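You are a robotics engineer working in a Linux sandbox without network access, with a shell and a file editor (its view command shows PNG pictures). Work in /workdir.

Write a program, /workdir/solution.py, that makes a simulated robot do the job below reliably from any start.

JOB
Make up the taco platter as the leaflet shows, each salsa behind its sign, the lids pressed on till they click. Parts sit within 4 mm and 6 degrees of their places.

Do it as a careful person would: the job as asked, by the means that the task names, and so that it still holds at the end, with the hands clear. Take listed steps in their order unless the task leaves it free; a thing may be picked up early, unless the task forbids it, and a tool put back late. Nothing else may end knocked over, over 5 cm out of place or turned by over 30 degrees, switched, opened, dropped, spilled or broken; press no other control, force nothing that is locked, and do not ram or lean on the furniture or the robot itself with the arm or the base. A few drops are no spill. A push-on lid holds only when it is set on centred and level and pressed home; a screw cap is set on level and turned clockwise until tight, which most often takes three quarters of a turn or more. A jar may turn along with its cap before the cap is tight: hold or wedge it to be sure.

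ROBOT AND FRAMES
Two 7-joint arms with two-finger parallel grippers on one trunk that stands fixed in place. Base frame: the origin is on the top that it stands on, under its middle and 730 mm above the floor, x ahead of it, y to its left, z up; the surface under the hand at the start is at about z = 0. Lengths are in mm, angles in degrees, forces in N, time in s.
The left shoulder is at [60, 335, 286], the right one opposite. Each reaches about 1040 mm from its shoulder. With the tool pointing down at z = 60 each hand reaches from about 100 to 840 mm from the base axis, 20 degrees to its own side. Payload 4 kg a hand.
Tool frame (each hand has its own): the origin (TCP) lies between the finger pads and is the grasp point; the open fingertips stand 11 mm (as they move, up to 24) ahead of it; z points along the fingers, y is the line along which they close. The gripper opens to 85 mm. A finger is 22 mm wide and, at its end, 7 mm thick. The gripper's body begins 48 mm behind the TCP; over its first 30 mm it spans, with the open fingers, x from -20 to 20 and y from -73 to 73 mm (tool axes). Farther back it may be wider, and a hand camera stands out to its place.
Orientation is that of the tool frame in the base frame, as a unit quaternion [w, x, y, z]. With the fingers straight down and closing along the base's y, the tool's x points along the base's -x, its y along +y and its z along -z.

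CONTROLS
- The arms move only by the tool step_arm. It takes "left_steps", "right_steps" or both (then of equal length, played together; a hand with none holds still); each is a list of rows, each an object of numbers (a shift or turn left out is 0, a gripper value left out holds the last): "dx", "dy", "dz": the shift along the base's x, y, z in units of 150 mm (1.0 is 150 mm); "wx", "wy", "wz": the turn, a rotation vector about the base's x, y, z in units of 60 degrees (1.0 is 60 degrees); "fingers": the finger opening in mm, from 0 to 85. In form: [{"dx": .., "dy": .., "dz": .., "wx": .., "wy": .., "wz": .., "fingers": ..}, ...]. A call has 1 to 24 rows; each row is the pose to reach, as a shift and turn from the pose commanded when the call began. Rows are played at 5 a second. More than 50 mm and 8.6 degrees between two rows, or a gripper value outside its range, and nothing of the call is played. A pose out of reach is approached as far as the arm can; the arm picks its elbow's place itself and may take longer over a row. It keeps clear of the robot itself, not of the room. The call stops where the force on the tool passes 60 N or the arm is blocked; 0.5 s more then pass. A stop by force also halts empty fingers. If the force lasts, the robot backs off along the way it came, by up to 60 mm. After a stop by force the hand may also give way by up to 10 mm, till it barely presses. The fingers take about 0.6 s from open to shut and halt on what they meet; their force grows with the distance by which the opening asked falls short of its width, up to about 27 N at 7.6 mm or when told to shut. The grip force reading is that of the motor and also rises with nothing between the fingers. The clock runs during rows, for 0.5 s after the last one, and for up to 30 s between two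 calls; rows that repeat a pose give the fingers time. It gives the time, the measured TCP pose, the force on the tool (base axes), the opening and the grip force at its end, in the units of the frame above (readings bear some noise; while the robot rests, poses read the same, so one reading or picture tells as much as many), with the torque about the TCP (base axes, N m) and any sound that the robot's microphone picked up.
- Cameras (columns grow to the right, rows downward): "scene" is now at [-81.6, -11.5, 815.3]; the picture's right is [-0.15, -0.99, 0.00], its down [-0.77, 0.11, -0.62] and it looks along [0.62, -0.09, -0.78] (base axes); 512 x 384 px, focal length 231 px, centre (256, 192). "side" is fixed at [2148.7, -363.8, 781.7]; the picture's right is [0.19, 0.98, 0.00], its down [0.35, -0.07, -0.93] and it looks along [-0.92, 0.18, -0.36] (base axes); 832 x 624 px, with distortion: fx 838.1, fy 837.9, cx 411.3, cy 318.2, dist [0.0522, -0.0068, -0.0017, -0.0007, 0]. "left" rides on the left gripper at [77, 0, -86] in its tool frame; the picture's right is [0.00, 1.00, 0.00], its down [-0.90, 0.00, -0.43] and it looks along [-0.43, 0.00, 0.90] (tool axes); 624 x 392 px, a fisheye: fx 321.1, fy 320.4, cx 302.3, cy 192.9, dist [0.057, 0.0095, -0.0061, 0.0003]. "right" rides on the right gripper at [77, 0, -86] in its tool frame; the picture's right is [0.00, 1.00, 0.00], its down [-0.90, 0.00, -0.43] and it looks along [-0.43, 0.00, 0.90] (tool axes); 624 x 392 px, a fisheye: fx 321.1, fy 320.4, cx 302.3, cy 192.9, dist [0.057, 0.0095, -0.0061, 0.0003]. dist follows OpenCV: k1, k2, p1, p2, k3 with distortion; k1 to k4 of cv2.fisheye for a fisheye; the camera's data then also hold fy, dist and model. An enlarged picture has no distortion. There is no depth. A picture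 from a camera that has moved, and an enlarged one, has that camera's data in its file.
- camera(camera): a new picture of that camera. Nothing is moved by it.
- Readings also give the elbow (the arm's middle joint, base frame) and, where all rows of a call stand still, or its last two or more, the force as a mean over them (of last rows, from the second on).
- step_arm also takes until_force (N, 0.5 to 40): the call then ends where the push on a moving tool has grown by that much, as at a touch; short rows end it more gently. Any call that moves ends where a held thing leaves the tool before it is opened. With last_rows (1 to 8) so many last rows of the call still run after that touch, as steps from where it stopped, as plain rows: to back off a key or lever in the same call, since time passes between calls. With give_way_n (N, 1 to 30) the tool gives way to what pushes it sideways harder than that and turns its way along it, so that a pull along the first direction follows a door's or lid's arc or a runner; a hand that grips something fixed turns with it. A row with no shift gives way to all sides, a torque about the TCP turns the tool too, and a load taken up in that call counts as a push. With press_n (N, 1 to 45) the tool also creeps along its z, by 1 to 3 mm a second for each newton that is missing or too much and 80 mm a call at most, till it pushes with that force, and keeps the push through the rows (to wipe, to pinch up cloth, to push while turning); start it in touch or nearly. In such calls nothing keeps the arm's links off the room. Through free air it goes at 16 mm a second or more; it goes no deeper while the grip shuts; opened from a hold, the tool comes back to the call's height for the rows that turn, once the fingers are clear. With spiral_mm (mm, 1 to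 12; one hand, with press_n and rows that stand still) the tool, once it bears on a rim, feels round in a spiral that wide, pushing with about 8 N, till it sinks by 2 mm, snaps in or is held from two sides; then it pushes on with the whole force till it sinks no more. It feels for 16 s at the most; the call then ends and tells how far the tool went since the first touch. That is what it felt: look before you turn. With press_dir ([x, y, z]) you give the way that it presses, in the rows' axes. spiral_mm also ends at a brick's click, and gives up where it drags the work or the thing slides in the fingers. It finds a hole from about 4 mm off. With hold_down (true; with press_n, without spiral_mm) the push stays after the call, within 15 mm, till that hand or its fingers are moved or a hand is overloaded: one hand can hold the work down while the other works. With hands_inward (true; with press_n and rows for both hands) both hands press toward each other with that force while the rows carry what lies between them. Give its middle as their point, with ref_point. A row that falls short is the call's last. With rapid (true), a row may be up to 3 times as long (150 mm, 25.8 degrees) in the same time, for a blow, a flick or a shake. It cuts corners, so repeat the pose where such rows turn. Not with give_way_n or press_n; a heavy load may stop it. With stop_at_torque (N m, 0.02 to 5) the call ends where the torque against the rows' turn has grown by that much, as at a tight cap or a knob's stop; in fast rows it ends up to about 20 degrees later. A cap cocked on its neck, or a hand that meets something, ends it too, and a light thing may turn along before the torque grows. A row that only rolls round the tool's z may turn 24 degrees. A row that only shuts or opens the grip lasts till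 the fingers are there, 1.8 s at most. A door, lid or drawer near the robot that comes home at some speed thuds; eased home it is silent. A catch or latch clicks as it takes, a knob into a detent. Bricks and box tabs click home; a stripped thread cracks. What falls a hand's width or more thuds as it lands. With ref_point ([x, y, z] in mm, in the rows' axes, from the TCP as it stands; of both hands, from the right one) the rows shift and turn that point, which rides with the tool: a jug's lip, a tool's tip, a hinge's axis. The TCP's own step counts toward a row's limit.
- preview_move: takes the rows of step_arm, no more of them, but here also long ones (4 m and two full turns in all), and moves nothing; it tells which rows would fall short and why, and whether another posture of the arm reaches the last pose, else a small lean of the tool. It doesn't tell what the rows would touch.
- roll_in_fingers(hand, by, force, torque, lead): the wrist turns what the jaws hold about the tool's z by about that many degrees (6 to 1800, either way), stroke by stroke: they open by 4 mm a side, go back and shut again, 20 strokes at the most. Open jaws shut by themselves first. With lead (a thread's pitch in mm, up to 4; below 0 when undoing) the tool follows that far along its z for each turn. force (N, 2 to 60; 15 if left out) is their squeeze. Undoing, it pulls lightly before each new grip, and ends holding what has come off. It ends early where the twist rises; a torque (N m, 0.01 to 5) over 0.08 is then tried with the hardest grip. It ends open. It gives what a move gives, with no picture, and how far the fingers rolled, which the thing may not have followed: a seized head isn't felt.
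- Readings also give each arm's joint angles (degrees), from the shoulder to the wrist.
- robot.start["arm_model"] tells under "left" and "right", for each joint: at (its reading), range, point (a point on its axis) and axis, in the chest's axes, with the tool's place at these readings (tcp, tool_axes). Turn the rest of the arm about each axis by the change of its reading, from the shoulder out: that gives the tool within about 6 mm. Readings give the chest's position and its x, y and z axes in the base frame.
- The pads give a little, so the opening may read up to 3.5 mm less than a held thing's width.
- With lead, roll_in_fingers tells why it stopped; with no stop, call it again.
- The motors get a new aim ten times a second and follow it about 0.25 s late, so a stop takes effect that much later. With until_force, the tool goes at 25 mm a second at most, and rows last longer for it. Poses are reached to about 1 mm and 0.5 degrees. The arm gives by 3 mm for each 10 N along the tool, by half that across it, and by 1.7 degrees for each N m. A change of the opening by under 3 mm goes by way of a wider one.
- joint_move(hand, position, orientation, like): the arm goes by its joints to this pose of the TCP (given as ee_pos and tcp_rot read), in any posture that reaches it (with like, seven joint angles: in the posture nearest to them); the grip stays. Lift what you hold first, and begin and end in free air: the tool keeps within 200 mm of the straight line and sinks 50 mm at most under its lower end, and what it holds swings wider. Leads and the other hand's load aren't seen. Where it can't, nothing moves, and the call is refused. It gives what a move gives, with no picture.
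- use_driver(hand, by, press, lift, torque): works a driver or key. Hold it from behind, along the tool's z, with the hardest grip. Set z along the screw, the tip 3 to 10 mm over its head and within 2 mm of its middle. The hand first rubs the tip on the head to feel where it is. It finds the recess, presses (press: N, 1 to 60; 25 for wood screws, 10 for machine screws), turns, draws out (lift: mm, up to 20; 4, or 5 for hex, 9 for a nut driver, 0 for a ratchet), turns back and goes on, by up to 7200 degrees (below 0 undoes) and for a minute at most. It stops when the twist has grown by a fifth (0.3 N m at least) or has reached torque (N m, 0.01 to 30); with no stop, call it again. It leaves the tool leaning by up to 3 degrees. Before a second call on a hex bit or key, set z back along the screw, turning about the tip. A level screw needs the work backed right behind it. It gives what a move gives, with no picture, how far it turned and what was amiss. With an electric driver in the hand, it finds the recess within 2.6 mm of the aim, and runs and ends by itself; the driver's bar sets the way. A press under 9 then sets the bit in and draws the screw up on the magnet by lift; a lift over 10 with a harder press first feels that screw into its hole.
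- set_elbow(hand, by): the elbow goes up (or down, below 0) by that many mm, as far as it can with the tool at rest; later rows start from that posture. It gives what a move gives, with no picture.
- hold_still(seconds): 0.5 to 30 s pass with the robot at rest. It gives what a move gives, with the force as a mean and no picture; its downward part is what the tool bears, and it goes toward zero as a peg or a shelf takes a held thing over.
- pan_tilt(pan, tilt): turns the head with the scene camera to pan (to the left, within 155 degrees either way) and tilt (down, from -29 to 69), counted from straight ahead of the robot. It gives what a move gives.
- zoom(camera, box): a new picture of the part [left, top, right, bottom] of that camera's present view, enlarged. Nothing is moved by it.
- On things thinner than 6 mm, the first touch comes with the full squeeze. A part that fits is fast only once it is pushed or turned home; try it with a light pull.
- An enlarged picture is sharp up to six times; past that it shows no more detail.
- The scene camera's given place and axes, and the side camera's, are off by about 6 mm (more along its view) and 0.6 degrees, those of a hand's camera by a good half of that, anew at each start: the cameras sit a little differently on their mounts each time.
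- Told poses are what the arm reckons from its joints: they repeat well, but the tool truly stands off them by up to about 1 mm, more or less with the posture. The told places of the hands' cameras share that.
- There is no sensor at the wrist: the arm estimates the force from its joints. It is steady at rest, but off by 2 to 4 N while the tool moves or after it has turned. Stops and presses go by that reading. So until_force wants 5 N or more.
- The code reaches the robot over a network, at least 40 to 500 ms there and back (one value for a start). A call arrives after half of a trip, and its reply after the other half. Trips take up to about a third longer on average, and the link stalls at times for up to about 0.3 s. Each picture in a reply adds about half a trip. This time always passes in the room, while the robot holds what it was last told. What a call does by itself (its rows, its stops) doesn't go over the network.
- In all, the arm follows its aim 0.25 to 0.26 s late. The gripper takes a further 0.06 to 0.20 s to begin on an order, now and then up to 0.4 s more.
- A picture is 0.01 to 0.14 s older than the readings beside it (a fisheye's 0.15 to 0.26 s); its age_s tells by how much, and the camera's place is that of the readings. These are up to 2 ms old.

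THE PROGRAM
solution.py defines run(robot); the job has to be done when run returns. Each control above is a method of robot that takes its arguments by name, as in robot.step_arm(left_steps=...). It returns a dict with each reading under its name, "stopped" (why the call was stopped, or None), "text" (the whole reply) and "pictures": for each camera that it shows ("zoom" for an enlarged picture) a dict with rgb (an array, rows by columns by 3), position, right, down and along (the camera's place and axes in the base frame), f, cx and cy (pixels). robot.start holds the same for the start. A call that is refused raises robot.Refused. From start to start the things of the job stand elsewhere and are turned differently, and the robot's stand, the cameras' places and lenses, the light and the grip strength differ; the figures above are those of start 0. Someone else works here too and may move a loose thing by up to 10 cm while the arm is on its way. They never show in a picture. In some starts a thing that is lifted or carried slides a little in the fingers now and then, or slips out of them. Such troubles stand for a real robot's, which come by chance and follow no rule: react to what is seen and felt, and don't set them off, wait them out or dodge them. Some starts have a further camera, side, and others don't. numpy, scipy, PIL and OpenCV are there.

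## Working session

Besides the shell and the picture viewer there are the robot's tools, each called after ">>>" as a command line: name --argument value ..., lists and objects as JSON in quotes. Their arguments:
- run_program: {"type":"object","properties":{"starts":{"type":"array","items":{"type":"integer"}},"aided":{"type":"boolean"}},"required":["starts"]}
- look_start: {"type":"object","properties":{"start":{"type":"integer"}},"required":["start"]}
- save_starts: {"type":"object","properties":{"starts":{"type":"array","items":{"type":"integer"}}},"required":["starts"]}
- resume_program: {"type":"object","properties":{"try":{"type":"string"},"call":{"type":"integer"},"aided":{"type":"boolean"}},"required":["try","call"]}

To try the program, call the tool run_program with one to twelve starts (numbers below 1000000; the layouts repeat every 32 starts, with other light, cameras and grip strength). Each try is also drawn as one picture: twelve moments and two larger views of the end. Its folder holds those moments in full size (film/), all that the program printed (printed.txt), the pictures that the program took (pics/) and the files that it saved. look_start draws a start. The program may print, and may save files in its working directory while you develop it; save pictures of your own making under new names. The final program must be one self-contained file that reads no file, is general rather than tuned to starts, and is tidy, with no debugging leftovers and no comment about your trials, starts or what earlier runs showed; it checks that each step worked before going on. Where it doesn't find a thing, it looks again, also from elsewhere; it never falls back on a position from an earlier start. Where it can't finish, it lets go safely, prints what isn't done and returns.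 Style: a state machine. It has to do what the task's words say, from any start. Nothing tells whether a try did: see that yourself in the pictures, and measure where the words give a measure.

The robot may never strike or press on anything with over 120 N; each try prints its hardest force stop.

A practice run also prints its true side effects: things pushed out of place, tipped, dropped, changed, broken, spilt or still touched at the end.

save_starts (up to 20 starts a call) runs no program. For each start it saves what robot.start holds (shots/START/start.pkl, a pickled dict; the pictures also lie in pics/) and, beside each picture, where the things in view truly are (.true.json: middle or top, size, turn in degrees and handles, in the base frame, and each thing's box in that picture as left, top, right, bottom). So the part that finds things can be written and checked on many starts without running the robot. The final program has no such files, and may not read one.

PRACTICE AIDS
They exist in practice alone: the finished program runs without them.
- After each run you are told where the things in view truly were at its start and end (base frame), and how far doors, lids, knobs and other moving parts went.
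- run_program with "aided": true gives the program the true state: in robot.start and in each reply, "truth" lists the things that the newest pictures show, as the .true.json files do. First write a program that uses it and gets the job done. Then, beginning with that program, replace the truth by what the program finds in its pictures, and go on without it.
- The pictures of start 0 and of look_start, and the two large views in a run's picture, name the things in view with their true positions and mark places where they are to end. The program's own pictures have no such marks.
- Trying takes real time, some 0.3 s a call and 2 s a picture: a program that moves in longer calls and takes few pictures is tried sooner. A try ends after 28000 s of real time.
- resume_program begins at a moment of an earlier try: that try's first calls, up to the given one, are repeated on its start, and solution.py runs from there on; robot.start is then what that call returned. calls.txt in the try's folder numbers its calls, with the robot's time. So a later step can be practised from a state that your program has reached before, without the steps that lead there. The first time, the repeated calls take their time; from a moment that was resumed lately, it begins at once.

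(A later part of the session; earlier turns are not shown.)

```bash
cd /workdir && cat src/i_job.py src/f_survey.py
```

```text
# ---------------------------------------------------------------- the job

# What the numerical routines raise on a picture or a pose that they can make nothing of.
BAD_DATA = (ValueError, IndexError, ArithmeticError, QhullError, cv2.error)


class State(enum.Enum):
    SURVEY = enum.auto()
    CHOOSE = enum.auto()
    SEARCH = enum.auto()
    APPROACH = enum.auto()
    TAKE = enum.auto()
    HAND_OVER = enum.auto()
    PUT = enum.auto()
    RELEASE = enum.auto()
    RECOVER = enum.auto()
    INSPECT = enum.auto()
    FINISH = enum.auto()
    DONE = enum.auto()


class Job:
    """The state machine: each state is a method that returns the next state."""
    MOST_SETBACKS, MOST_INSPECTIONS = 9, 3

    def __init__(self, robot):
        self.rig = Rig(robot)
        self.hands = list(self.rig.hands.values())
        self.scout = Scout(self.rig)
        self.places, self.place, self.porter, self.lost_at = [], None, None, None
        self.setbacks, self.failed_grips = collections.Counter(), collections.defaultdict(list)
        self.inspections = 0
        self.state = State.SURVEY

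    @property
    def world(self):
        return self.scout.world

    def run(self):
        while self.state is not State.DONE:
            try:
                self.state = getattr(self, self.state.name.lower())()
            except (Setback, *BAD_DATA) as setback:
                print(f"Setback in {self.state.name}: {setback}.")
                self.state = self.after_setback()

    def after_setback(self):
        self.setbacks[self.place] += 1
        if self.state is State.FINISH:
            return State.DONE
        return State.FINISH if self.setbacks[self.place] > self.MOST_SETBACKS else State.RECOVER

    def survey(self):
        scout = self.scout
        if scout.world is None:
            scout.find_bench()
        for hand in self.hands:
            if hand not in scout.calibrated:
                scout.calibrate(hand)
        if scout.order is None:
            scout.read_leaflet(self.hands[-1 - self.setbacks[None] % 2])
        scout.take_stock(SURVEY_YAWS[0])
        if any(scout.missing(kind) for kind, _ in KIT):
            scout.take_stock(SURVEY_YAWS[1])
        self.places = platter(scout.order)
        return State.CHOOSE

    def choose(self):
        """Picks the next place, the thing for it and the way to bring it there."""
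        self.porter, self.place = None, next((place for place in self.places if place.thing is None), None)
        if self.place is None:
            return State.INSPECT
        target = self.place.pose(self.world)
        loose = [thing for thing in self.world.things if thing.kind is self.place.kind and thing.place is None]
        loose.sort(key=lambda thing: np.linalg.norm(thing.middle - target[:3, 3]) + 1000 * self.scout.doubt(thing) + 5 * thing.tilt)
        if not loose:
            return State.SEARCH
        for thing in loose:
            if thing.kind is not LID and misfit(thing, target) < 1:
                return self.fill(thing)
        for route in (self.direct_route, self.route_by_stopover):
            for thing in loose:
                self.porter = route(thing, target)
                if self.porter:
                    return State.APPROACH
        self.lost_at = loose[0].middle
        self.world.forget(loose[0])
        raise Setback(f"no hand can bring the {self.place.kind.title} to its place")

    def fill(self, thing):
        self.place.thing, thing.place = thing, self.place
        return State.CHOOSE

    def leg(self, thing, place):
        """Who brings a thing to a place: one hand, or two in turn for a thing that lies on its side."""
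        world, failed = self.world, self.failed_grips[self.place]
        target, solids = place.pose(world), world.solids(thing)
        grip = plan_grip(self.hands, thing, target, solids, failed)
        options = [Porter(self.scout, thing, place, grip, failed)] if grip else []
        if thing.tilt > 45 and thing.kind in FALLEN:
            fallen = Thing(thing.kind, thing.pose).fall()
            for giver, taker in itertools.permutations(self.hands):
                handover = Handover(world, giver, taker, fallen.kind, target, solids)
                grip = handover.pick(fallen, failed)
                options += [Giver(self.scout, thing, place, grip, failed, handover)] if grip else []
        return min(options, key=lambda porter: porter.grip.cost, default=None)

    def direct_route(self, thing, target):
        return self.leg(thing, self.place)

    def route_by_stopover(self, thing, target):
        """The first leg of a way by a spot where the thing is gripped anew: for a sign, an empty slot."""
        world, kind, solids = self.world, thing.kind, self.world.solids(thing)
        if kind in SIGNS.values():
            slots = [place.pose(world) for place in self.places if place.kind in SIGNS.values() and place.thing is None]
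            return self.first_leg(thing, slots, target)
        side = np.sign(thing.middle[1] - world.board[1, 3])
        for clutter in map(self.scout.clutter, (side, -side)):
            porter = self.first_leg(thing, bare_spots(world, kind, clutter, solids)[:12], target)
            if porter:
                return porter
        return None

    def first_leg(self, thing, spots, target):
        options = []
        for pose in spots:
            second = plan_grip(self.hands, Thing(thing.kind, pose), target, self.world.solids(thing))
            porter = second and self.leg(thing, stopover(self.world, thing.kind, pose))
            if porter:
                options.append((porter.grip.cost + second.cost + len(options), porter))
            if len(options) == 3:
                break
        return min(options, key=lambda option: option[0])[1] if options else None

    def search(self):
        """Looks for the missing thing near where it was lost, then over the whole bench from several sides."""
        scout, kind = self.scout, self.place.kind
        lost_at, self.lost_at = self.lost_at, None
        if lost_at is not None:
            seated = Thing(kind, self.place.pose(self.world))
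            seated.seat = seated.pose
            if np.linalg.norm(seated.middle - lost_at) < 60 and scout.confirm(seated):
                self.world.things.append(seated)
            else:
                scout.look_round(lost_at)
        if scout.missing(kind):
            scout.take_stock(SURVEY_YAWS[self.setbacks[self.place] % len(SURVEY_YAWS)])
        if not any(thing.kind is kind and thing.place is None for thing in self.world.things):
            scout.misses += 1
            raise Setback(f"the {kind.title} is not in sight")
        scout.misses = 0
        return State.CHOOSE

    def approach(self):
        self.porter.approach()
        return State.TAKE

    def take(self):
        self.porter.take()
        return State.HAND_OVER if isinstance(self.porter, Giver) else State.PUT

    def hand_over(self):
        giver = self.porter
        self.porter = giver.hand_over()
        self.scout.working = self.porter.hand
        giver.withdraw(giver)
        self.porter.check_grip()
        return State.PUT

    def put(self):
        self.porter.put()
        return State.RELEASE

    def release(self):
        porter, thing = self.porter, self.porter.thing
        seated = porter.release()
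        if porter.place is not self.place:
            return State.CHOOSE
        if seated:
            return self.fill(thing)
        print(f"The {thing.kind.title} is off its place and is set anew.")
        self.setbacks[self.place] += 1
        return State.CHOOSE if self.setbacks[self.place] <= self.MOST_SETBACKS else State.FINISH

    def recover(self):
        """Frees the hand, putting back what it holds, and strikes off the thing so that it is sought anew."""
        porter, self.porter = self.porter, None
        if porter and porter.clicked:
            self.fill(porter.thing)
            self.free_hand(porter)
        elif porter:
            self.failed_grips[self.place].append(porter.grip)
            self.free_hand(porter)
            self.lost_at = porter.thing.middle
            self.world.forget(porter.thing)
        elif self.scout.working:
            self.scout.back_off()
        if not self.places:
            return State.SURVEY
        return State.CHOOSE if self.lost_at is None else State.SEARCH

    @staticmethod
    def free_hand(porter):
        for remedy in (porter.put_back, porter.set_down):
            if porter.holding and not porter.clicked:
                try:
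                    remedy()
                except Setback as setback:
                    print(f"Setback while setting the {porter.kind.title} down: {setback}.")
        try:
            porter.let_go()
        except Setback as setback:
            print(f"Setback while letting go: {setback}.")

    def inspect(self):
        """Looks the platter over and reopens each place whose thing is seen to be off. Clicked lids stay."""
        self.inspections += 1
        world, covered = self.world, [place.landmark for place in self.places]
        covered += [place for place in self.places if place.kind is LID]
        for y in (-85.0, 85.0):
            shot = self.scout.view_area(world.on_bench(15, y, 50), (135, 110), 290.0, (-20, 0, 20))
            board = fit(BOARD, [world.masked(shot)], world.board, (2, 2, 0.7, 0.15, 0.15, 0.5), (3, 2, 1.5, 1, 0.8))
            shot.told = world.board @ inverse(board) @ shot.told
            for place in self.places:
                if place.thing and place not in covered and carry(inverse(world.board), place.thing.middle)[1] * y > 0:
                    self.reopen_if_off(place, shot)
        undone = any(place.thing is None for place in self.places)
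        return State.CHOOSE if undone and self.inspections <= self.MOST_INSPECTIONS else State.FINISH

    def reopen_if_off(self, place, shot):
        """Takes a close look at a thing that does not seem to sit right, and believes that."""
        thing, seat = place.thing, place.pose(self.world)
        with contextlib.suppress(Setback):
            measure(thing, [shot], self.world)
            if misfit(thing, seat) < 1.25:
                return
        thing.pose = thing.seat = seat
        if not self.scout.confirm(thing):
            self.world.forget(thing)
            self.lost_at = thing.middle
        if thing not in self.world.things or misfit(thing, seat) > 1.25:
            print(f"The {place.name} is off its place.")
            place.thing = thing.place = None

    def finish(self):
        if self.porter:
            self.free_hand(self.porter)
        for hand in self.hands if self.world else ():
            try:
                self.scout.park(hand)
            except Setback as setback:
                print(f"Setback while parking: {setback}.")
        undone = [place.name for place in self.places if place.thing is None] if self.places else ["the whole platter"]
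        print(f"Not done: {', '.join(undone)}." if undone else "The platter is made up.")
        return State.DONE


def run(robot):
    Job(robot).run()


# ---------------------------------------------------------------- getting to know the bench

KIT = [(RACK, 1), (RAIL, 1), (TACO, 3), (LIME, 2), (LID, 4)] + [(kind, 1) for kind in (*CUPS.values(), *SIGNS.values())]
SURVEY_YAWS = ((-20, 0, 20), (-80, -60, 60, 80), (-130, -110, 110, 130))


class Scout:
    """Moves the hand cameras about to calibrate them and to find things."""

    def __init__(self, rig):
        self.rig = rig
        self.world = None
        self.order = None
        self.working = None
        self.calibrated = []
        self.misses = 0

    def find_bench(self):
        shot = Shot(self.rig.robot.start["pictures"]["scene"])
        for hand in self.rig.hands.values():
            hand.move(shifted(hand.tool, max(0.0, 335 - hand.tool[2, 3]) * Z), fingers=85)
        board = find_board([shot])
        for pan in (0, 20, -20):
            if board is None:
                self.rig.call("pan_tilt", pan=pan, tilt=50)
                shots = [Shot(self.rig.call("camera", camera="scene")["pictures"]["scene"])]
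                board = find_board(shots + [hand.look() for hand in self.rig.hands.values()])
        if board is None:
            raise Setback("the serving board is not in sight")
        self.world = World(board)

    def park(self, hand):
        self.world.travel(hand, frame((470, hand.outward * 372, 335), aimed(0.0)), fingers=85)

    def back_off(self):
        """Takes the working hand up out of trouble and parks it."""
        hand = self.working
        hand.play(hand.through([shifted(hand.tool, np.clip(260 - hand.tool[2, 3], 1, 80) * Z)], 20.0))
        self.park(hand)

    def engage(self, hand):
        """Makes room for a hand by parking the other."""
        if self.working is not hand:
            self.park(next(other for other in self.rig.hands.values() if other is not hand))
            self.working = hand

    def calibrate(self, hand):
        """Finds how the camera truly sits on the hand, from views of the board all round."""
        self.engage(hand)
        world, out, shots = self.world, hand.outward, []
        for x, y, yaw, lean in ((-120, 150, -135, 0), (-70, -10, -75, 0), (-140, -40, -10, 18), (-90, 190, 55, 0)):
            pose = frame(world.on_bench(x, out * y, 245), aimed(out * yaw, lean))
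            while hand.strain(pose) > 0.5 and np.linalg.norm(pose[:2, 3] - hand.shoulder[:2]) > 450:
                pose = shifted(pose, -10 * heading(hand.bearing(pose)))
            world.travel(hand, pose, fingers=85)
            shots.append(hand.look(carry(world.board, box_corners((-115, 115), (-175, 175), (0,)))))
        greys = [grey for grey in (balance(shot, world) for shot in shots) if grey is not None]
        if greys:
            hand.gains = hand.gains * 128 / np.median(greys, axis=0)
        for shot in shots:
            plan = Plan(shot, world.board[:3, 3], 220.0, BOARD_TOP)
            yaw = azimuth(world.board[:3, 0])
            for _, _, start in itertools.islice(plan.search(BOARD, [spin(yaw + k) for k in range(-4, 5)], 30), 1):
                board = fit(BOARD, shots, start, (8, 8, 0.1, 0.02, 0.02, 2), (8, 6, 5, 4, 3, 2, 2, 1.2, 1, 0.8),
                            mount_spread=(3, 3, 3, 0.4, 0.4, 0.4))
                if edge_support(BOARD, shots, board)[0] > 0.5:
                    return self.agree(hand, frame(np.r_[board[:2, 3], BOARD_TOP], turn(Z, azimuth(board[:3, 0]))))
                hand.mount[:] = np.eye(4)
        raise Setback(f"the {hand.side} camera could not make out the board")

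    def agree(self, hand, board):
        """Takes the board as the first hand finds it, and shifts the second hand's readings to match."""
        if self.calibrated:
            hand.offset = self.world.board[:3, 3] - board[:3, 3]
            hand.aim = shifted(hand.aim, hand.offset)
            board = stepped(board, step_between(board, self.world.board) * (1, 1, 1, 0.5, 0.5, 0.5))
        self.world.board = board
        self.calibrated.append(hand)

    def read_leaflet(self, hand):
        self.engage(hand)
        for x, y in ((-160, 0), (-130, 70), (-130, -70), (-100, 0)):
            self.world.travel(hand, frame(self.world.on_bench(x, y, 250), aimed(0.0, -8.0)), fingers=85)
            found = find_leaflet(hand.look(), self.world)
            if found:
                self.world.leaflet, self.order = found
                return
        raise Setback("the leaflet could not be read")

    def view_area(self, centre, half, distance, yaws=None):
        hand = self.rig.hands["left" if centre[1] > self.world.board[1, 3] else "right"]
        self.engage(hand)
        self.world.travel(hand, self.world.vantage(hand, centre, distance, yaws), fingers=85)
        return hand.look(centre + box_corners((-half[0], half[0]), (-half[1], half[1]), (0,)))

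    def missing(self, kind):
        return dict(KIT)[kind] - sum(thing.kind is kind for thing in self.world.things)

    def enter(self, plans, witnesses=()):
        """Adds the missing things that the plans show, and that the witnesses' pictures bear out."""
        world = self.world
        for kind in [kind for kind, _ in KIT if self.missing(kind)]:
            found = detect(kind, plans, world, self.missing(kind), world.solids())
            if witnesses:
                found = [settle(kind, [world.masked(shot) for shot in witnesses], pose, world) for _, pose in found[:4]]
            things = [(merit, Thing(kind, kind.turned_like(pose, world.board))) for merit, pose in found if merit > 0]
            looks = self.missing(kind) + 2
            for merit, thing in sorted(things, key=lambda option: self.doubt(option[1]) - option[0]):
                if self.missing(kind) and world.vacant(thing, world.solids()):
                    sure = merit - self.doubt(thing) > 0.2
                    looks -= not sure
                    if sure or looks >= 0 and self.confirm(thing):
                        world.things.append(thing)

    def confirm(self, thing):
        """Whether a closer look bears out a thing that was seen only faintly; each vain search lowers the bar."""
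        try:
            shot = self.view_area(thing.middle, np.full(2, thing.kind.radius + 25), 215 + 0.6 * thing.kind.radius)
            if measure(thing, [shot], self.world) > 0.12 - 0.04 * self.misses:
                return True
        except Setback as setback:
            print(f"Second look: {setback}.")
        self.world.doubts.append(thing.middle)
        return False

    def doubt(self, thing):
        return 0.15 * sum(np.linalg.norm(thing.middle - point) < 30 for point in self.world.doubts)

    def take_stock(self, yaws, areas=AREAS):
        """Looks over the bench for whatever is missing."""
        centres = [self.world.on_bench(x, y, MAT_TOP) for x, y in areas]
        shots = [self.view_area(centre, AREA_HALF, 400.0, yaws) for centre in centres]
        self.enter([Plan(shot, centre, AREA_HALF + 60, MAT_TOP / 2) for shot, centre in zip(shots, centres)])

    def look_round(self, point):
        """Looks from two sides for whatever is missing near a point, on the bench or on top of other things."""
        centre, half = np.r_[point[:2], MAT_TOP], np.full(2, 165.0)
        shots = [self.view_area(centre, half, 330.0)]
        yaw = lean_and_yaw(shots[0].tool[:3, :3])[1]
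        shots.append(self.view_area(centre, half, 330.0, yaw + np.array([-100, -80, -60, 60, 80, 100])))
        self.enter([Plan(shot, centre, half + 40, level) for shot in shots for level in (6.0, 34.0, 62.0)], shots)

    def clutter(self, side):
        """Points, as balls, where the mat on one side of the board does not look bare."""
        centre, half = self.world.on_bench(-60, side * 240, MAT_TOP), np.array([200.0, 250.0])
        plan = Plan(self.view_area(centre, half, 430.0, (-20, 0, 20)), centre, half, MAT_TOP)
        rough = (plan.strength((0, 0, 0)).max(0) > 0.45) | (plan.pooled(~plan.seen) > 0)
        rough[[0, -1]] = rough[:, [0, -1]] = True
        points = plan.low + np.argwhere(rough) * plan.CELL
        return np.column_stack([points, np.full(len(points), MAT_TOP + 18), np.zeros(len(points))])
```

```bash
cd /workdir && cat src/e_world.py
```

```text
# ---------------------------------------------------------------- the bench and what is on it

# Extents about the board's middle: (x from, x to), (y from, y to).
BENCH = ((-430.0, 160.0), (-575.0, 548.0))
MAT = ((-240.0, 130.0), (-470.0, 465.0))
COUNTER_Y, COUNTER_TOP = 564.0, 175.0
AREAS = [(x, y) for y in (-370.0, 0.0, 360.0) for x in (-250.0, 10.0)]
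AREA_HALF = np.array([175.0, 215.0])
REACHES = (6, 5, 4, 3, 2, 1.5, 1, 1)


class Solid:
    """A convex obstacle. `slack` is how much nearer than usual the fingers may come to it."""

    def __init__(self, planes, corners, slack=0.0):
        self.planes, self.slack = planes, slack
        self.low, self.high = corners.min(0), corners.max(0)

    @classmethod
    def around(cls, corners, slack=0.0):
        return cls(hull_planes(corners), corners, slack)


def clearance(solids, balls, enough=40.0):
    """The smallest gap between the balls (x, y, z, radius) and the solids, up to `enough`."""
    least = enough
    for solid in solids:
        outside = np.maximum(solid.low - balls[:, :3], balls[:, :3] - solid.high).max(1) - balls[:, 3]
        near = outside < least - solid.slack
        if near.any():
            gaps = (balls[near, :3] @ solid.planes[:, :3].T + solid.planes[:, 3]).max(1) - balls[near, 3]
            least = min(least, float(np.maximum(gaps, outside[near]).min()) + solid.slack)
    return least


def carry_balls(matrix, balls):
    return np.column_stack([carry(matrix, balls[:, :3]), balls[:, 3]])


def gripper_solids(tool, *openings):
    """A gripper with its wrist and its camera, as an obstacle for the other."""
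    hulls = [hull for opening in openings for hull in gripper_hulls(opening, 0.0)]
    hulls += [drum_corners([(46, -310), (46, -75)]), box_corners((30, 102), (-48, 48), (-124, -84))]
    return [Solid.around(carry(tool, hull)) for hull in hulls]


class Thing:
    """A loose part: where it was last seen, where it was last set down, and the place that it fills."""

    def __init__(self, kind, pose):
        self.kind, self.pose = kind, pose
        self.seat = self.place = None

    @property
    def middle(self):
        return carry(self.pose, self.kind.middle)

    @property
    def tilt(self):
        return angle_between(self.pose[:3, 2], Z)

    @property
    def foot(self):
        return float(carry(self.pose, self.kind.corners)[:, 2].min())

    def fall(self):
        """Takes a thing that lies on its side as one of the fallen kind."""
        self.kind, self.pose, self.seat = FALLEN[self.kind], FALLEN[self.kind].like(self.pose), None
        return self

    def restore(self):
        if isinstance(self.kind, Fallen):
            self.kind, self.pose, self.seat = self.kind.proper, self.pose @ self.kind.own, None

    def surroundings(self, margin):
        corners = carry(self.pose, self.kind.corners)
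        return np.vstack([corners + margin * way for way in (X, -X, Y, -Y)])

    def solids(self):
        moved = inverse(self.pose)
        return [Solid(planes @ moved, carry(self.pose, hull)) for planes, hull in zip(self.kind.planes, self.kind.hulls)]


class World:
    """What is known of the bench, and the ways through the air above it."""

    def __init__(self, board):
        self.board = board
        self.leaflet = None
        self.things = []
        self.doubts = []
        self.other_hand = []

    def forget(self, thing):
        """Strikes a thing off, and remembers that it could not be taken where it seemed to be."""
        if thing in self.things:
            self.things.remove(thing)
            self.doubts.append(thing.middle)

    def on_board(self, x, y, z=0.0):
        return self.board @ frame((x, y, z))

    def on_bench(self, x, y, height=0.0):
        return carry(self.board, (x, y, height - BOARD_TOP))

    def level_under(self, point):
        x, y, _ = carry(inverse(self.board), point)
        if abs(x) < 110 and abs(y) < 170:
            return BOARD_TOP
        return MAT_TOP if MAT[0][0] < x < MAT[0][1] and MAT[1][0] < y < MAT[1][1] else 0.0

    def fixtures(self):
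        def block(x, y, z, slack=0.0):
            return Solid.around(carry(self.board, box_corners(x, y, np.array(z) - BOARD_TOP)), slack)

        solids = [block((-900, BENCH[0][1]), BENCH[1], (-40, 0), 3.0),
                  block(*MAT, (-40, MAT_TOP), 3.0),
                  block((-110, 110), (-170, 170), (-40, BOARD_TOP), 3.0),
                  block((SLOT_X - 6.5, SLOT_X + 6.5), (-142, 142), (0, BOARD_TOP + SLOT_HEIGHT)),
                  block((-1200, 900), (-900, BENCH[1][0]), (-40, 1500), -4.0),
                  block((-1200, 260), (COUNTER_Y, 1200), (-40, COUNTER_TOP), -4.0),
                  block((-1200, 260), (COUNTER_Y + 45, 1200), (-40, COUNTER_TOP + 100), -4.0)]
        if self.leaflet is None:
            solids.append(block((-520, -300), (-330, 330), (0, 265)))
        else:
            card = carry(self.leaflet, box_corners((0,), (-212, 212), (0, 300)))
            solids.append(Solid.around(np.vstack([card, card * (1, 1, 0) - (0, 0, 5)]), -4.0))
        return solids

    def movables(self, *ignored):
        return self.other_hand + [solid for thing in self.things if thing not in ignored for solid in thing.solids()]

    def solids(self, *ignored):
        return self.fixtures() + self.movables(*ignored)

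    def vacant(self, thing, solids):
        """Whether a thing would lie on the bench with its core clear of the solids."""
        x, y, _ = carry(inverse(self.board), thing.middle)
        level = self.level_under(thing.middle)
        rise, berth = (16, 1) if level == BOARD_TOP else (12, 9)
        low = max(thing.foot, level) + rise
        core = np.array([(*thing.middle[:2], z, 0.0) for z in (low, max(low, thing.middle[2]))])
        return BENCH[0][0] < x < BENCH[0][1] and BENCH[1][0] < y < BENCH[1][1] and clearance(solids, core) > berth

    def masked(self, shot, *ignored):
        """The shot with the known things, apart from the ignored ones, as blinds."""
        shot = copy.copy(shot)
        shot.blinds = shot.blinds + [solid.planes for solid in self.movables(*ignored)]
        return shot

    def travel(self, hand, goal, fingers=None, load=None, ignored=()):
        """Takes the tool to a pose, with the elbow up and the joints unwound for a long way."""
        hand.lift_elbow()
        if hand.wound and np.linalg.norm(goal[:2, 3] - hand.tool[:2, 3]) > 130:
            bearing = -hand.outward * np.clip(-hand.outward * hand.bearing(hand.tool), 10, 40)
            self.glide(hand, hand.raised(bearing, 345), fingers, load, ignored)
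            hand.lift_elbow()
            for inward, reach in ((15, 420), (25, 460), (5, 440), (35, 400)):
                with contextlib.suppress(Setback):
                    if hand.wound:
                        hand.unwind(hand.raised(-hand.outward * inward, reach))
        self.glide(hand, goal, fingers, load, ignored)
        hand.lift_elbow()

    def glide(self, hand, goal, fingers, load, ignored):
        """Takes the tool to a pose by the lowest clear way. `load` is points held, in the tool frame."""
        start, solids = hand.tool, self.solids(*ignored)
        body = np.vstack([gripper_balls(opening) for opening in {hand.opening, hand.opening if fingers is None else fingers}])
        if load is not None:
            body = np.vstack([body, np.column_stack([load, np.zeros(len(load))])])

        def room(poses):
            return clearance(solids, np.vstack([part for pose in poses for part in (carry_balls(pose, body), hand.arm_balls(pose))]))

        if room([goal]) < -5:
            raise Setback(f"no room for the {hand.side} hand")
        wanted = min(10.0, room([start]) - 1, room([goal]) - 1)
        limit = max(1.0, hand.strain(start), hand.strain(goal)) + 0.1
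        x, y, _ = carry(inverse(self.board), (start[:3, 3] + goal[:3, 3]) / 2)
        open_air = self.on_bench(np.clip(x, -140, -40), np.clip(y, -400, 400), min(start[2, 3], goal[2, 3]))
        detours = [[], [frame(start[:3, 3], goal[:3, :3])], [frame(goal[:3, 3], start[:3, :3])],
                   [frame(open_air, start[:3, :3]), frame(open_air, goal[:3, :3])]]
        best = (-np.inf, None)
        for lift, detour in sorted(itertools.product((0, 15, 30, 50, 75, 105, 140, 190, 260), range(4)),
                                   key=lambda option: option[0] + 35 * option[1]):
            level = min(start[2, 3], goal[2, 3]) + lift
            way = [shifted(pose, max(level - pose[2, 3], 0) * Z) for pose in [start] + detours[detour] + [goal]] + [goal]
            way = [pose for before, pose in zip([start] + way, way) if not np.allclose(before, pose, atol=1e-3)] or [goal]
            poses = hand.through(way, 20.0)
            merit = room(poses) - 40 * max(0.0, max(hand.strain(pose) for pose in poses) - limit)
            best = max(best, (merit, way), key=lambda option: option[0])
            if merit >= wanted:
                break
        if room(hand.through(best[1], 20.0)) < min(wanted, 0.0) - 2:
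            raise Setback(f"no clear way for the {hand.side} hand")
        hand.move(*best[1], fingers=fingers)

    def vantage(self, hand, target, distance, yaws=None, leans=(-12, 0, 12, 24, 36), above=9.0, like=None):
        """The handiest clear tool pose from which the camera sees a point, turned `like` the present one or another."""
        solids, body, like = self.solids(), gripper_balls(85.0), hand.tool if like is None else like
        yaws = lean_and_yaw(like[:3, :3])[1] + np.arange(-180, 180, 20) if yaws is None else yaws

        def cost(option):
            pose, lean = option
            turning = abs(hand.twist(pose) - hand.twist(like))
            room = clearance(solids, np.vstack([carry_balls(pose, body), hand.arm_balls(pose)]))
            return (100 * max(0.0, hand.strain(pose) - 0.6) + 2 * max(0.0, 25 - room) + 0.1 * turning + 0.1 * abs(lean)
                    + 0.3 * max(0.0, 14 - hand.slope(pose)))

        return min(((hand.viewpoint(target, distance, yaw, lean, above), lean) for yaw in yaws for lean in leans), key=cost)[0]


def find_board(shots):
    """The board's rough pose: the best fit of its rectangle to the wood colour in a picture."""
    cell, best = 4.0, (0.0, None)
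    x, y = np.meshgrid(np.arange(200, 1000, cell), np.arange(-600, 600, cell), indexing="ij")
    for shot in shots:
        pixels = shot.project(np.stack([x, y, np.full_like(x, BOARD_TOP)], -1))
        rgb, seen = shot.sample(pixels, 0.7), shot.holds(pixels)
        grey = np.median(rgb[seen], axis=0)
        wood = np.float32(has_colour(rgb / grey * 128, "wood") & seen)
        for yaw in np.arange(-20, 21, 2.0):
            grid = np.stack(np.meshgrid(*[np.arange(-60, 61) * cell] * 2, indexing="ij"), -1)
            outside = (np.abs(grid @ turn(Z, yaw)[:2, :2]) - (110, 170)).max(-1)
            kernel = np.float32((outside <= 0) * 1.0 - (outside > 0) * (outside < 30))
            score = cv2.filter2D(wood, -1, kernel / (outside <= 0).sum(), borderType=cv2.BORDER_CONSTANT)
            at = np.unravel_index(np.argmax(score), score.shape)
            if score[at] > best[0]:
                best = (score[at], frame((x[at], y[at], BOARD_TOP), turn(Z, yaw)))
    return best[1] if best[0] > 0.45 else None


def balance(shot, world):
    """Colour gains that make the mat around the board a middle grey."""
    ring = [world.on_bench(-130, y, MAT_TOP) for y in range(-200, 201, 25)]
    ring += [world.on_bench(x, y, MAT_TOP) for x in range(-110, 111, 20) for y in (-195, 190)]
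    ring = np.array(ring)[unblocked(shot, np.array(ring))]
    return np.median(shot.sample(shot.project(ring), 1.5), axis=0) if len(ring) > 8 else None


def judge(kind, shots, pose):
    """How well the pictures bear out a thing at a pose; above zero it counts as seen."""
    edges, count = edge_support(kind.outline, shots, pose)
    if count < 24:
        return -1.0
    return edges - kind.least_support - 1.5 * max(0.0, 0.7 - colour_support(kind.outline, shots, pose))


def settle(kind, shots, start, world):
    """Fits a thing that rests somewhere, preferring it level on the bench. Returns its merit and its pose."""
    free = fit(kind.outline, shots, start, (8, 8, 6, 10, 10, 6), REACHES)
    tilt, nearest = angle_between(free[:3, 2], Z), min((0.0, MAT_TOP, BOARD_TOP), key=lambda z: abs(z - free[2, 3]))
    options = [(0.14 if tilt < 7 and abs(free[2, 3] - nearest) < 7 else 0.04, free)]
    if tilt < 25:
        top = carry(free, kind.height * Z)
        sight, expected = top - shots[-1].camera[:3, 3], world.level_under(top)
        for level in {expected, nearest}:
            foot = top + sight * (level + kind.height - top[2]) / sight[2] - kind.height * Z
            if abs(level - free[2, 3]) < 18:
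                pose = frame(foot, turn_between(free[:3, 2], Z) @ free[:3, :3])
                options.append((0.06 * (level != expected), fit(kind.outline, shots, pose, (8, 8, 0.5, 0.3, 0.3, 6), REACHES[2:])))
    doubt, merit, pose = max(((doubt, judge(kind, shots, pose), pose) for doubt, pose in options),
                             key=lambda option: option[1] - option[0])
    return merit - min(doubt, 0.04), kind.righted(pose, shots[-1])


def detect(kind, plans, world, count, solids):
    """The likeliest things of a kind that the plans show clear of the solids, as (merit, pose)."""
    found = []
    for tilt in kind.tilts():
        searches = [plan.search(kind.outline, kind.attitudes(tilt), min(0.6 * kind.radius, 25)) for plan in plans]
        starts = ((shot, start) for _, shot, start in heapq.merge(*searches, key=lambda option: -option[0])
                  if world.vacant(Thing(kind, start), solids))
        found += [settle(kind, [shot], start, world) for shot, start in itertools.islice(starts, 2 * count + 2)]
    found = [(merit, pose) for merit, pose in found if merit > 0 and -12 < Thing(kind, pose).foot < 90]
    return sorted(found, key=lambda option: -option[0])


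def measure(thing, shots, world):
    """Finds a thing anew close to where it is thought to be; the last picture has to show it. Returns the merit."""
    kind, shots = thing.kind, [world.masked(shot, thing) for shot in shots]
    options = [settle(kind, shots, thing.pose, world)]
    for rock in kind.rocks if thing.seat is not None else ():
        start = thing.seat @ frame(rotation=turn(Y, rock))
        pose = fit(kind.outline, shots, start, kind.sway, REACHES[2:] if rock else (8,) + REACHES, thing.seat[:3, :3])
        options.append((judge(kind, shots, pose) + 0.1, pose))
    if max(merit for merit, _ in options) < 0.2:
        plan = Plan(shots[-1], thing.middle, kind.radius + 35, thing.foot)
        options += [settle(kind, shots, pose, world) for _, pose in detect(kind, [plan], world, 1, [])[:3]]
    merit, pose = max(options, key=lambda option: option[0])
    if min(merit + 0.1 * (len(shots) > 1), judge(kind, shots[-1:], pose) + 0.05) < 0:
        raise Setback(f"the {kind.title} is not seen where it was")
    thing.pose = kind.turned_like(pose, thing.pose)
    return merit


def find_leaflet(shot, world):
    """The leaflet's pose and its order of salsas, or None where they cannot be made out."""
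    def posed(x, y, yaw):
        return frame(world.on_bench(x, y, 3.0), world.board[:3, :3] @ turn(Z, yaw) @ turn(Y, -LEAFLET_LEAN))

    grey = cv2.GaussianBlur(shot.rgb.mean(2), (0, 0), 2.0)
    offsets = LEAFLET.inward * np.sign(LEAFLET.tint[:, :1]) * 7.0
    shifts = np.array([(x, y, 0) for x in np.arange(-420, -200, 7.0) for y in np.arange(-200, 201, 7.0)])
    options = []
    for yaw in np.arange(-30, 31, 3.0):
        light, dark = (shot.project(carry(posed(0, 0, yaw), LEAFLET.point + way * offsets)
                                    + (shifts @ world.board[:3, :3].T)[:, None]).astype(np.float32) for way in (1, -1))
        step = cv2.remap(grey, light, None, cv2.INTER_LINEAR) - cv2.remap(grey, dark, None, cv2.INTER_LINEAR)
        score = (np.clip(step, -40, 40) * (shot.holds(light) & shot.holds(dark))).mean(1)
        options.append((score.max(), yaw, shifts[np.argmax(score)]))
    for _, yaw, shift in sorted(options, key=lambda option: -option[0])[:3]:
        pose = fit(LEAFLET, [shot], posed(shift[0], shift[1], yaw), (15, 15, 2, 0.3, 1, 5), (14, 10, 7, 5, 3, 2, 2))
        cups = carry(pose, DRAWN_CUPS)
        if edge_support(LEAFLET, [shot], pose)[0] < 0.4 or not unblocked(shot, cups).all():
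            continue
        colours = shot.sample(shot.project(cups), 1.5)
        colours /= colours.sum(1, keepdims=True)
        inks = np.array([(0.52, 0.26, 0.22), (0.33, 0.44, 0.23), (0.48, 0.34, 0.18), (0.34, 0.34, 0.32)])
        gaps = np.linalg.norm(colours[:, None] - inks, axis=2)
        places, salsas = linear_sum_assignment(gaps)
        if gaps[places, salsas].max() < 0.11:
            return pose, [SALSAS[k] for k in salsas]
    return None
```

```bash
cd /workdir && cat src/c_parts.py
```

```text
# ---------------------------------------------------------------- the parts of the kit

MAT_TOP, BOARD_TOP = 12.0, 28.0
SALSAS = ("red", "green", "orange", "white")
STATIONS = (-111.0, -37.0, 37.0, 111.0)
RACK_AT, RAIL_AT = (-48.0, -42.0), (52.0, 0.0)
RACK_PINS, RAIL_PINS, PIN_HEIGHT = 113.0, 150.0, 16.0
VALLEYS = (-66.5, 0.0, 66.5)
RINGS = ((-80.0, 128.0), (-18.0, 128.0))
SLOT_X, SLOT_HEIGHT = 99.0, 11.0
LID_SEAT = 33.0

BRIGHT, DARK = np.full(3, 1 / 3), np.full(3, -1 / 3)
TINTS = {"red": (1, -0.6, -0.4), "green": (0, 1, -1), "orange": (0.8, 0, -0.8), "white": BRIGHT}


def box_corners(x, y, z):
    return np.array([[a, b, c] for a in x for b in y for c in z], float)


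def drum_corners(profile, centre=(0, 0, 0)):
    return np.vstack([spokes(16) * radius * 1.01 + height * Z + centre for radius, height in profile])


def disc_points(radius, height):
    return np.vstack([spokes(12) * radius, spokes(6) * radius / 2]) + height * Z


def board_outline():
    """The origin is the middle of the board's top; x runs toward the sign slots."""
    shape = Outline()
    steel, wood = (-0.5, 0, 1), (1, 0, -1)
    for x, y in RINGS:
        shape.circle((x, y, 7), 25.0, 36, tint=steel)
        shape.circle((x, y, 7), 20.2, 36, inward=(1, 0), tint=steel)
    for (x, y), half in ((RACK_AT, RACK_PINS), (RAIL_AT, RAIL_PINS)):
        for side in (-1, 1):
            shape.circle((x, y + side * half, PIN_HEIGHT), 2.46, 20, tint=Z)
    for side in (-1, 1):
        shape.line((side * 109.6, -165, -2.2), (side * 109.6, 165, -2.2), 30, 0.2 * Z - side * X, inward=-side * X, tint=wood)
        shape.line((-105, side * 169.6, -2.2), (105, side * 169.6, -2.2), 24, 0.2 * Z - side * Y, inward=-side * Y, tint=wood)
        for y in STATIONS:
            x = SLOT_X + side * 2.27
            shape.line((x, y - 25, SLOT_HEIGHT), (x, y + 25, SLOT_HEIGHT), 12, inward=side * X, tint=X)
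            x = SLOT_X + side * 6.13
            shape.line((x, y - 25, SLOT_HEIGHT), (x, y + 25, SLOT_HEIGHT), 8, side * X, inward=-side * X, tint=X)
            end = y + side * 26.3
            shape.line((SLOT_X - 1.8, end, SLOT_HEIGHT), (SLOT_X + 1.8, end, SLOT_HEIGHT), 4, inward=side * Y, tint=X)
    for y in STATIONS:
        shape.solid(box_corners((SLOT_X - 6, SLOT_X + 6), (y - 30, y + 30), (0, SLOT_HEIGHT - 0.5)))
    return shape


def leaflet_outline():
    """The origin is the middle of the card's lower edge; x is the way that it faces, z runs up it."""
    shape = Outline()
    for side in (-1, 1):
        shape.line((0, side * 210, 5), (0, side * 210, 290), 24, X, inward=-side * Y, tint=BRIGHT)
    shape.line((0, -205, 0), (0, 205, 0), 36, X, inward=Z, tint=BRIGHT)
    (y0, y1), (z0, z1) = PLAN_VIEW
    for y, side in ((y0, 1), (y1, -1)):
        shape.line((0, y, z0), (0, y, z1), 12, X, inward=side * Y, tint=DARK)
    for z, side in ((z0, 1), (z1, -1)):
        shape.line((0, y0, z), (0, y1, z), 16, X, inward=side * Z, tint=DARK)
    return shape


# The leaflet's drawing "from above": its extent in y and z, and the middles of its four cups.
PLAN_VIEW = ((47.0, 153.5), (11.5, 80.0))
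DRAWN_CUPS = [(0.0, 100.2 + 0.313 * y, 29.5) for y in STATIONS]
LEAFLET_LEAN = 30.0


class Kind:
    """What all things of one kind share. The origin is the middle of the underside.

    They are gripped along their y, `width` across, with the pads about one of `grip_at` and the
    fingertips down to `floor`; `squeeze` is how much less than that width the fingers are asked for.
    From the other hand they are taken at one of `catch_at`, where that differs. A turn by `period`
    about their own axis leaves them looking the same. `sway` is how far they stray in a seat: three
    shifts and three turns along their own axes; `rocks` are the turns about y at which they rest there.
    """
    name, colour, round, soft, period = "", None, False, True, 180.0
    width, grip_at, catch_at, floor, squeeze = 0.0, (), (), 0.0, 10.0
    most_lean, least_support, sway, rocks = 30.0, 0.45, (3, 3, 0.5, 0.3, 0.3, 3), (0.0,)

    def __init__(self):
        self.outline = Outline()
        self.hulls = self.build(self.outline)
        self.planes = [hull_planes(hull) for hull in self.hulls]
        self.corners = np.vstack(self.hulls)
        self.middle = (self.corners.min(0) + self.corners.max(0)) / 2
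        self.radius = float(np.linalg.norm(self.corners - self.middle, axis=1).max())
        self.height = float(self.corners[:, 2].max())
        self.title = f"{self.colour} {self.name}" if self.colour else self.name

    def build(self, shape):
        """Fills in the outline and returns the corners of the convex pieces."""
        raise NotImplementedError

    def gripped(self, opening):
        """The outline between fingers at an opening."""
        return self.outline.squashed(min(1.0, opening / self.width) if self.soft else 1.0)

    def tilts(self):
        """The ways in which it may rest, apart from turns about the vertical."""
        return [np.eye(3)]

    def righted(self, pose, shot):
        """The pose with what the outline leaves open taken from a picture."""
        return pose

    def spins(self):
        return np.arange(0, 360, 15 if self.round else self.period)

    def turned_like(self, pose, other):
        """Of the poses that look the same, the one nearest to another."""
        relative = inverse(pose) @ other
        angle = azimuth((turn_between(relative[:3, 2], Z) @ relative[:3, :3])[:, 0])
        return pose @ spin(angle if self.round else self.period * np.round(angle / self.period))

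    def attitudes(self, tilt, step=None):
        """Its poses all round the vertical when it rests at the origin with a tilt."""
        upright = tilt[2, 2] > 0.999
        step = step or (15.0 if self.round else min(6.0, np.degrees(6.0 / self.radius)))
        found = []
        for yaw in [0.0] if upright and self.round else np.arange(0, 180 if upright else 360, step):
            rotation = turn(Z, yaw) @ tilt
            middle = rotation @ self.middle
            found.append(frame((-middle[0], -middle[1], -(self.corners @ rotation[2]).min()), rotation))
        return found


class Rack(Kind):
    name, width, grip_at, floor = "rack", 34.0, ((0, -33.2, 18), (0, 33.2, 18)), 8.0
    soft, most_lean, least_support = False, 18.0, 0.3

    def build(self, shape):
        hulls = [box_corners((-40, 40), (-123, 123), (0, 3))]
        for side in (-1, 1):
            shape.line((side * 39.8, -123, 2.8), (side * 39.8, 123, 2.8), 40, Z, side * X)
            shape.line((-40, side * 123, 2.8), (40, side * 123, 2.8), 14, Z, side * Y)
            shape.circle((0, side * RACK_PINS, 2.8), 5.0, 20, inward=(1, 0), tint=BRIGHT)
            for tops, feet in (((21.7, 44.6), (14.5, 52.0)), ((88.4, 102.1), (80.8, 102.6))):
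                section = [(side * y, z) for ys, z in ((tops, 30.6), (feet, 2.8)) for y in ys]
                hulls.append(np.array([(x, y, z) for x in (-39.2, 39.2) for y, z in section]))
                shape.solid(hulls[-1])
                for top, foot, way in zip(tops, feet, (-side, side)):
                    flank = unit((0, way * 28, abs(top - foot)))
                    shape.line((-39, side * top, 30.6), (39, side * top, 30.6), 10, Z, flank)
                    shape.line((-39, side * foot, 2.8), (39, side * foot, 2.8), 10, flank)
                    for end in (-1, 1):
                        shape.line((end * 39.2, side * top, 30.6), (end * 39.2, side * foot, 2.8), 3, end * X, flank)
                for end in (-1, 1):
                    shape.line((end * 39.2, side * tops[0], 30.6), (end * 39.2, side * tops[1], 30.6), 4, Z, end * X)
                shape.patch([(x, side * np.mean(tops), 31) for x in (-25, 0, 25)], Z, "pale")
        return hulls


class Rail(Kind):
    name, width, grip_at, floor = "rail", 26.0, ((0, 0, 10),), 3.0
    soft, most_lean = False, 22.0

    def build(self, shape):
        slate = (-1.3, 0, 0.6)
        for side in (-1, 1):
            shape.line((side * 29.9, -162, 14.2), (side * 29.9, 162, 14.2), 44, Z, inward=-side * X, tint=slate)
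            shape.line((-30, side * 162, 14.2), (30, side * 162, 14.2), 12, Z, inward=-side * Y, tint=slate)
            shape.line((side * 29.9, -162, 0), (side * 29.9, 162, 0), 44, side * X, inward=Z, tint=slate)
            shape.circle((0, side * RAIL_PINS, 14.2), 4.65, 16, inward=(1, 0), tint=BRIGHT)
            shape.patch([(x, side * y, 14) for x in (-20, 20) for y in (0, 74, 140)], Z, "black")
        for y in STATIONS:
            shape.circle((0, y, 14.2), 24.6, 32)
        return [box_corners((-30, 30), (-162, 162), (0, 14))]


class Taco(Kind):
    name, width, grip_at, floor, squeeze = "taco", 44.0, ((0, 0, 47),), 33.0, 6.0
    catch_at, most_lean, least_support, sway = ((-18, 0, 45), (18, 0, 45)), 20.0, 0.37, (3, 2, 0.7, 3, 1, 3)

    def build(self, shape):
        angles = np.radians(np.linspace(10, 170, 36))
        x, z = 59.6 * np.cos(angles), 4.1 + 47.1 * np.sin(angles) ** 1.21
        half, rim = 11.4 + 0.21 * z, unit(np.column_stack([x / 60, 0 * x, z / 45 + 0.3]))
        hull = [box_corners((-61.5, 61.5), (-11.4, 11.4), (0,))]
        for side in (-1, 1):
            wall = unit((0, side, -0.21))
            outer, inner = (np.column_stack([x, side * (half - inset), z]) for inset in (0, 2.1))
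            shape.add(outer, np.gradient(outer, axis=0), rim, wall, inward=-side * Y - 0.5 * rim, tint=(0.5, 0.5, 0))
            shape.add(inner, np.gradient(inner, axis=0), rim, inward=side * Y, tint=(0.5, 0.5, 0))
            shape.line((side * 61.8, -9, 2.3), (side * 61.8, 9, 2.3), 6, unit((side, 0, 0.6)), inward=-side * X, tint=(0.5, 0.5, 0))
            shape.line((-58, side * 11.6, 1), (58, side * 11.6, 1), 20, unit((0, side, -0.5)), inward=Z, tint=(1, 0, -1))
            shape.patch(outer[6:-6:3] - side * Y, Z, "shell")
            shape.patch([(a, side * (11.4 + 0.21 * c), c) for a in (-30, -15, 0, 15, 30) for c in (15, 24, 33)], wall, "shell")
            hull.append(outer[::5])
        shape.solid([(0.85 * a, side * (8 + 0.18 * c), 0.85 * c) for a, c in zip(x[::5], z[::5]) for side in (-1, 1)])
        shape.patch([(a, b, 38) for a in (-30, -15, 0, 15, 30) for b in (-5, 5)], Z, "filling")
        return [np.vstack(hull + [[(0, -22, 51), (0, 22, 51)]])]

    def tilts(self):
        return [np.eye(3), turn(X, 78)]


class Lime(Kind):
    name, round, width, grip_at, floor = "lime", True, 46.0, ((0, 0, 21),), 10.0
    sway = (2, 2, 0.7, 5, 5, 3)

    def build(self, shape):
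        shape.circle((0, 0, 24.2), 21.5, 40, tint=(0.5, 0, 0.5))
        shape.circle((0, 0, 24.2), 18.8, 40, inward=(1, 0), tint=Z)
        shape.circle((0, 0, 24.0), 22.95, 40, Z, tint=(0, 1, -1))
        shape.patch(disc_points(14, 24), Z, "lime")
        return [drum_corners([(6, 0), (17, 7), (22, 16), (23, 24)])]

    def tilts(self):
        return [np.eye(3), turn(X, 38)]


class Cup(Kind):
    name, round, width, grip_at, floor = "cup", True, 54.0, ((0, 0, 39),), 23.0
    most_lean, least_support = 48.0, 0.4

    def __init__(self, colour):
        self.colour = colour
        super().__init__()

    def build(self, shape):
        tint = TINTS[self.colour]
        out = spokes(64)
        shape.circle((0, 0, 32.5), 25.7, 64, Z, (-1, 0.4), (-1, -0.5), tint=tint, rule=BOTH)
        shape.add(25.7 * out + 32.5 * Z, np.cross(Z, out), out - 0.4 * Z, 1.4 * Z - out, rule=BOTH)
        shape.circle((0, 0, 32.5), 25.7, 64, 0 * Z, (1, -1.4), (-1, -0.5), tint=tint)
        shape.circle((0, 0, 42.1), 26.5, 32, Z, (1, 0), faint=90)
        shape.circle((0, 0, 0), 21.8, 28, 0 * Z, (1, -0.1), (-1, 1), tint=tint, faint=50)
        shape.lathe([(21.8 + z / 8, z) for z in range(0, 33, 4)], tint=tint, faint=50)
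        shape.patch(disc_points(19, 32.5), 0.3 * Z, self.colour)
        for out in spokes(12):
            shape.patch([23 * out + 10 * Z, 24 * out + 22 * Z], out - 0.8 * Z, self.colour)
        return [drum_corners([(22, 0), (27, 42)])]

    def tilts(self):
        return [np.eye(3), turn(X, 83)]


class Lid(Kind):
    name, round, width, grip_at, floor = "lid", True, 58.0, ((0, 0, 10),), 1.5
    most_lean, least_support = 36.0, 0.55

    def build(self, shape):
        shape.circle((0, 0, 11.8), 24.9, 48, inward=(1, 0), tint=BRIGHT)
        shape.circle((0, 0, 11.4), 29.0, 48, tint=BRIGHT)
        shape.patch(spokes(20) * 26.7 + 11.8 * Z, Z, "white")
        return [drum_corners([(29, 0), (29, 12)])]


class Sign(Kind):
    name, width, grip_at, floor = "sign", 50.0, ((0, 0, 35),), 21.0
    most_lean, sway, rocks = 42.0, (0.4, 1.5, 0.3, 0.3, 5, 0.8), (0.0, -8.0, 8.0)

    def __init__(self, colour):
        self.colour = colour
        super().__init__()

    def build(self, shape):
        """The foot counts only when seen face on, as when lying flat; a holder or a slot hides it."""
        tint = TINTS[self.colour]
        shaded_tint, shaded_colour = (0.0, "pale") if self.colour == "white" else (tint, self.colour)
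        for side in (-1, 1):
            x, face, flat = side * 1.5, side * X, unit(side * X - 1.2 * Z)
            shape.line((x, -25, 44), (x, 25, 44), 20, Z, face, inward=-face - 0.5 * Z, tint=tint)
            shape.line((x, -25, 0), (x, 25, 0), 20, flat, inward=Z, tint=tint, faint=55)
            for end in (-1, 1):
                shape.line((x, end * 25, 16), (x, end * 25, 44), 10, face, end * Y, inward=-end * Y, tint=shaded_tint)
                shape.line((x, end * 25, 0), (x, end * 25, 16), 6, flat, inward=-end * Y, tint=tint, faint=55)
            shape.patch([(x, y, z) for y in (-18, 0, 18) for z in (5, 22)], flat, self.colour)
            shape.line((-1.5, side * 25, 44), (1.5, side * 25, 44), 4, inward=-side * Y, tint=shaded_tint)
        for z, colour in ((39, shaded_colour), (43.7, self.colour)):
            shape.patch([(0, y, z) for y in range(-22, 23, 6)], 0 * Z, colour)
        return [box_corners((-1.5, 1.5), (-25, 25), (0, 44))]

    def tilts(self):
        return [np.eye(3), turn(Y, 90)]

    def righted(self, pose, shot):
        """Both faces bear the word in their upper half, which tells a flat sign's top from its foot."""
        if abs(pose[2, 2]) > 0.6:
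            return pose
        band = np.array([(0, y, z) for y in np.arange(-19, 19, 0.7) for z in (26, 28, 30, 32)])
        options = [pose, pose @ frame((0, 0, 44), turn(X, 180))]
        return max(options, key=lambda option: shot.sample(shot.project(carry(option, band))).std(axis=0).sum())

    def gripped(self, opening):
        """The silhouette with the foot; the pads cover a sliver of the upper sides."""
        shape, tint = Outline(), 0.0 if self.colour == "white" else TINTS[self.colour]
        for side in (-1, 1):
            x, face = side * 1.5, side * X
            shape.line((x, -23, 44), (x, 23, 44), 16, Z, face - 0.03 * Z, inward=-face - 0.5 * Z, tint=tint, rule=ONE)
            shape.line((x, -24, 0), (x, 24, 0), 16, face + 0.05 * Z, inward=Z - 0.5 * face, tint=tint)
            shape.line((-1.5, side * 24.6, 44), (1.5, side * 24.6, 44), 3, inward=-side * Y, tint=TINTS[self.colour])
            for end in (-1, 1):
                for half, low, high in ((25, 0, 18), (24.6, 26, 44)):
                    shape.line((x, end * half, low), (x, end * half, high), 8, face, inward=-end * Y, tint=TINTS[self.colour])
        return shape


class Fallen(Kind):
    """A thing on its side, as it is gripped from above to be handed over. `own` is its proper frame in this one."""
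    period = 360.0

    def __init__(self, proper, own, rest, **grip):
        self.proper, self.own, self.rest = proper, own, rest
        for name in ("name", "colour", "soft", "squeeze", "least_support"):
            setattr(self, name, getattr(proper, name))
        vars(self).update(grip)
        super().__init__()

    def build(self, shape):
        hulls = self.proper.build(shape)
        shape.move(self.own)
        return [carry(self.own, hull) for hull in hulls]

    def tilts(self):
        return [self.rest]

    def righted(self, pose, shot):
        return self.like(self.proper.righted(pose @ self.own, shot))

    def like(self, pose):
        """The pose of this kind that matches a pose of the proper kind."""
        return max((pose @ spin(degrees) @ inverse(self.own) for degrees in self.proper.spins()), key=lambda option: option[2, 2])


BOARD, LEAFLET = board_outline(), leaflet_outline()
RACK, RAIL, TACO, LIME, LID = Rack(), Rail(), Taco(), Lime(), Lid()
CUPS = {colour: Cup(colour) for colour in SALSAS}
SIGNS = {colour: Sign(colour) for colour in SALSAS}
FALLEN = {fallen.proper: fallen for fallen in (
    Fallen(TACO, frame((0, 25.5, 22), turn(X, 90)), turn(X, -12),
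           width=51.0, grip_at=((-18, 0, 36), (18, 0, 36)), floor=19.0, most_lean=20.0),
    *(Fallen(cup, frame((-21, 0, 27), turn(Y, 90)), turn(Y, -7), width=48.0, grip_at=((-15, 0, 30),), floor=15.0, most_lean=20.0)
      for cup in CUPS.values()),
    *(Fallen(sign, frame((-22, 0, 1.5), turn(Y, 90)), np.eye(3), width=50.0, grip_at=((-18, 0, 3),), floor=0.3, most_lean=0.0)
      for sign in SIGNS.values()))}
```

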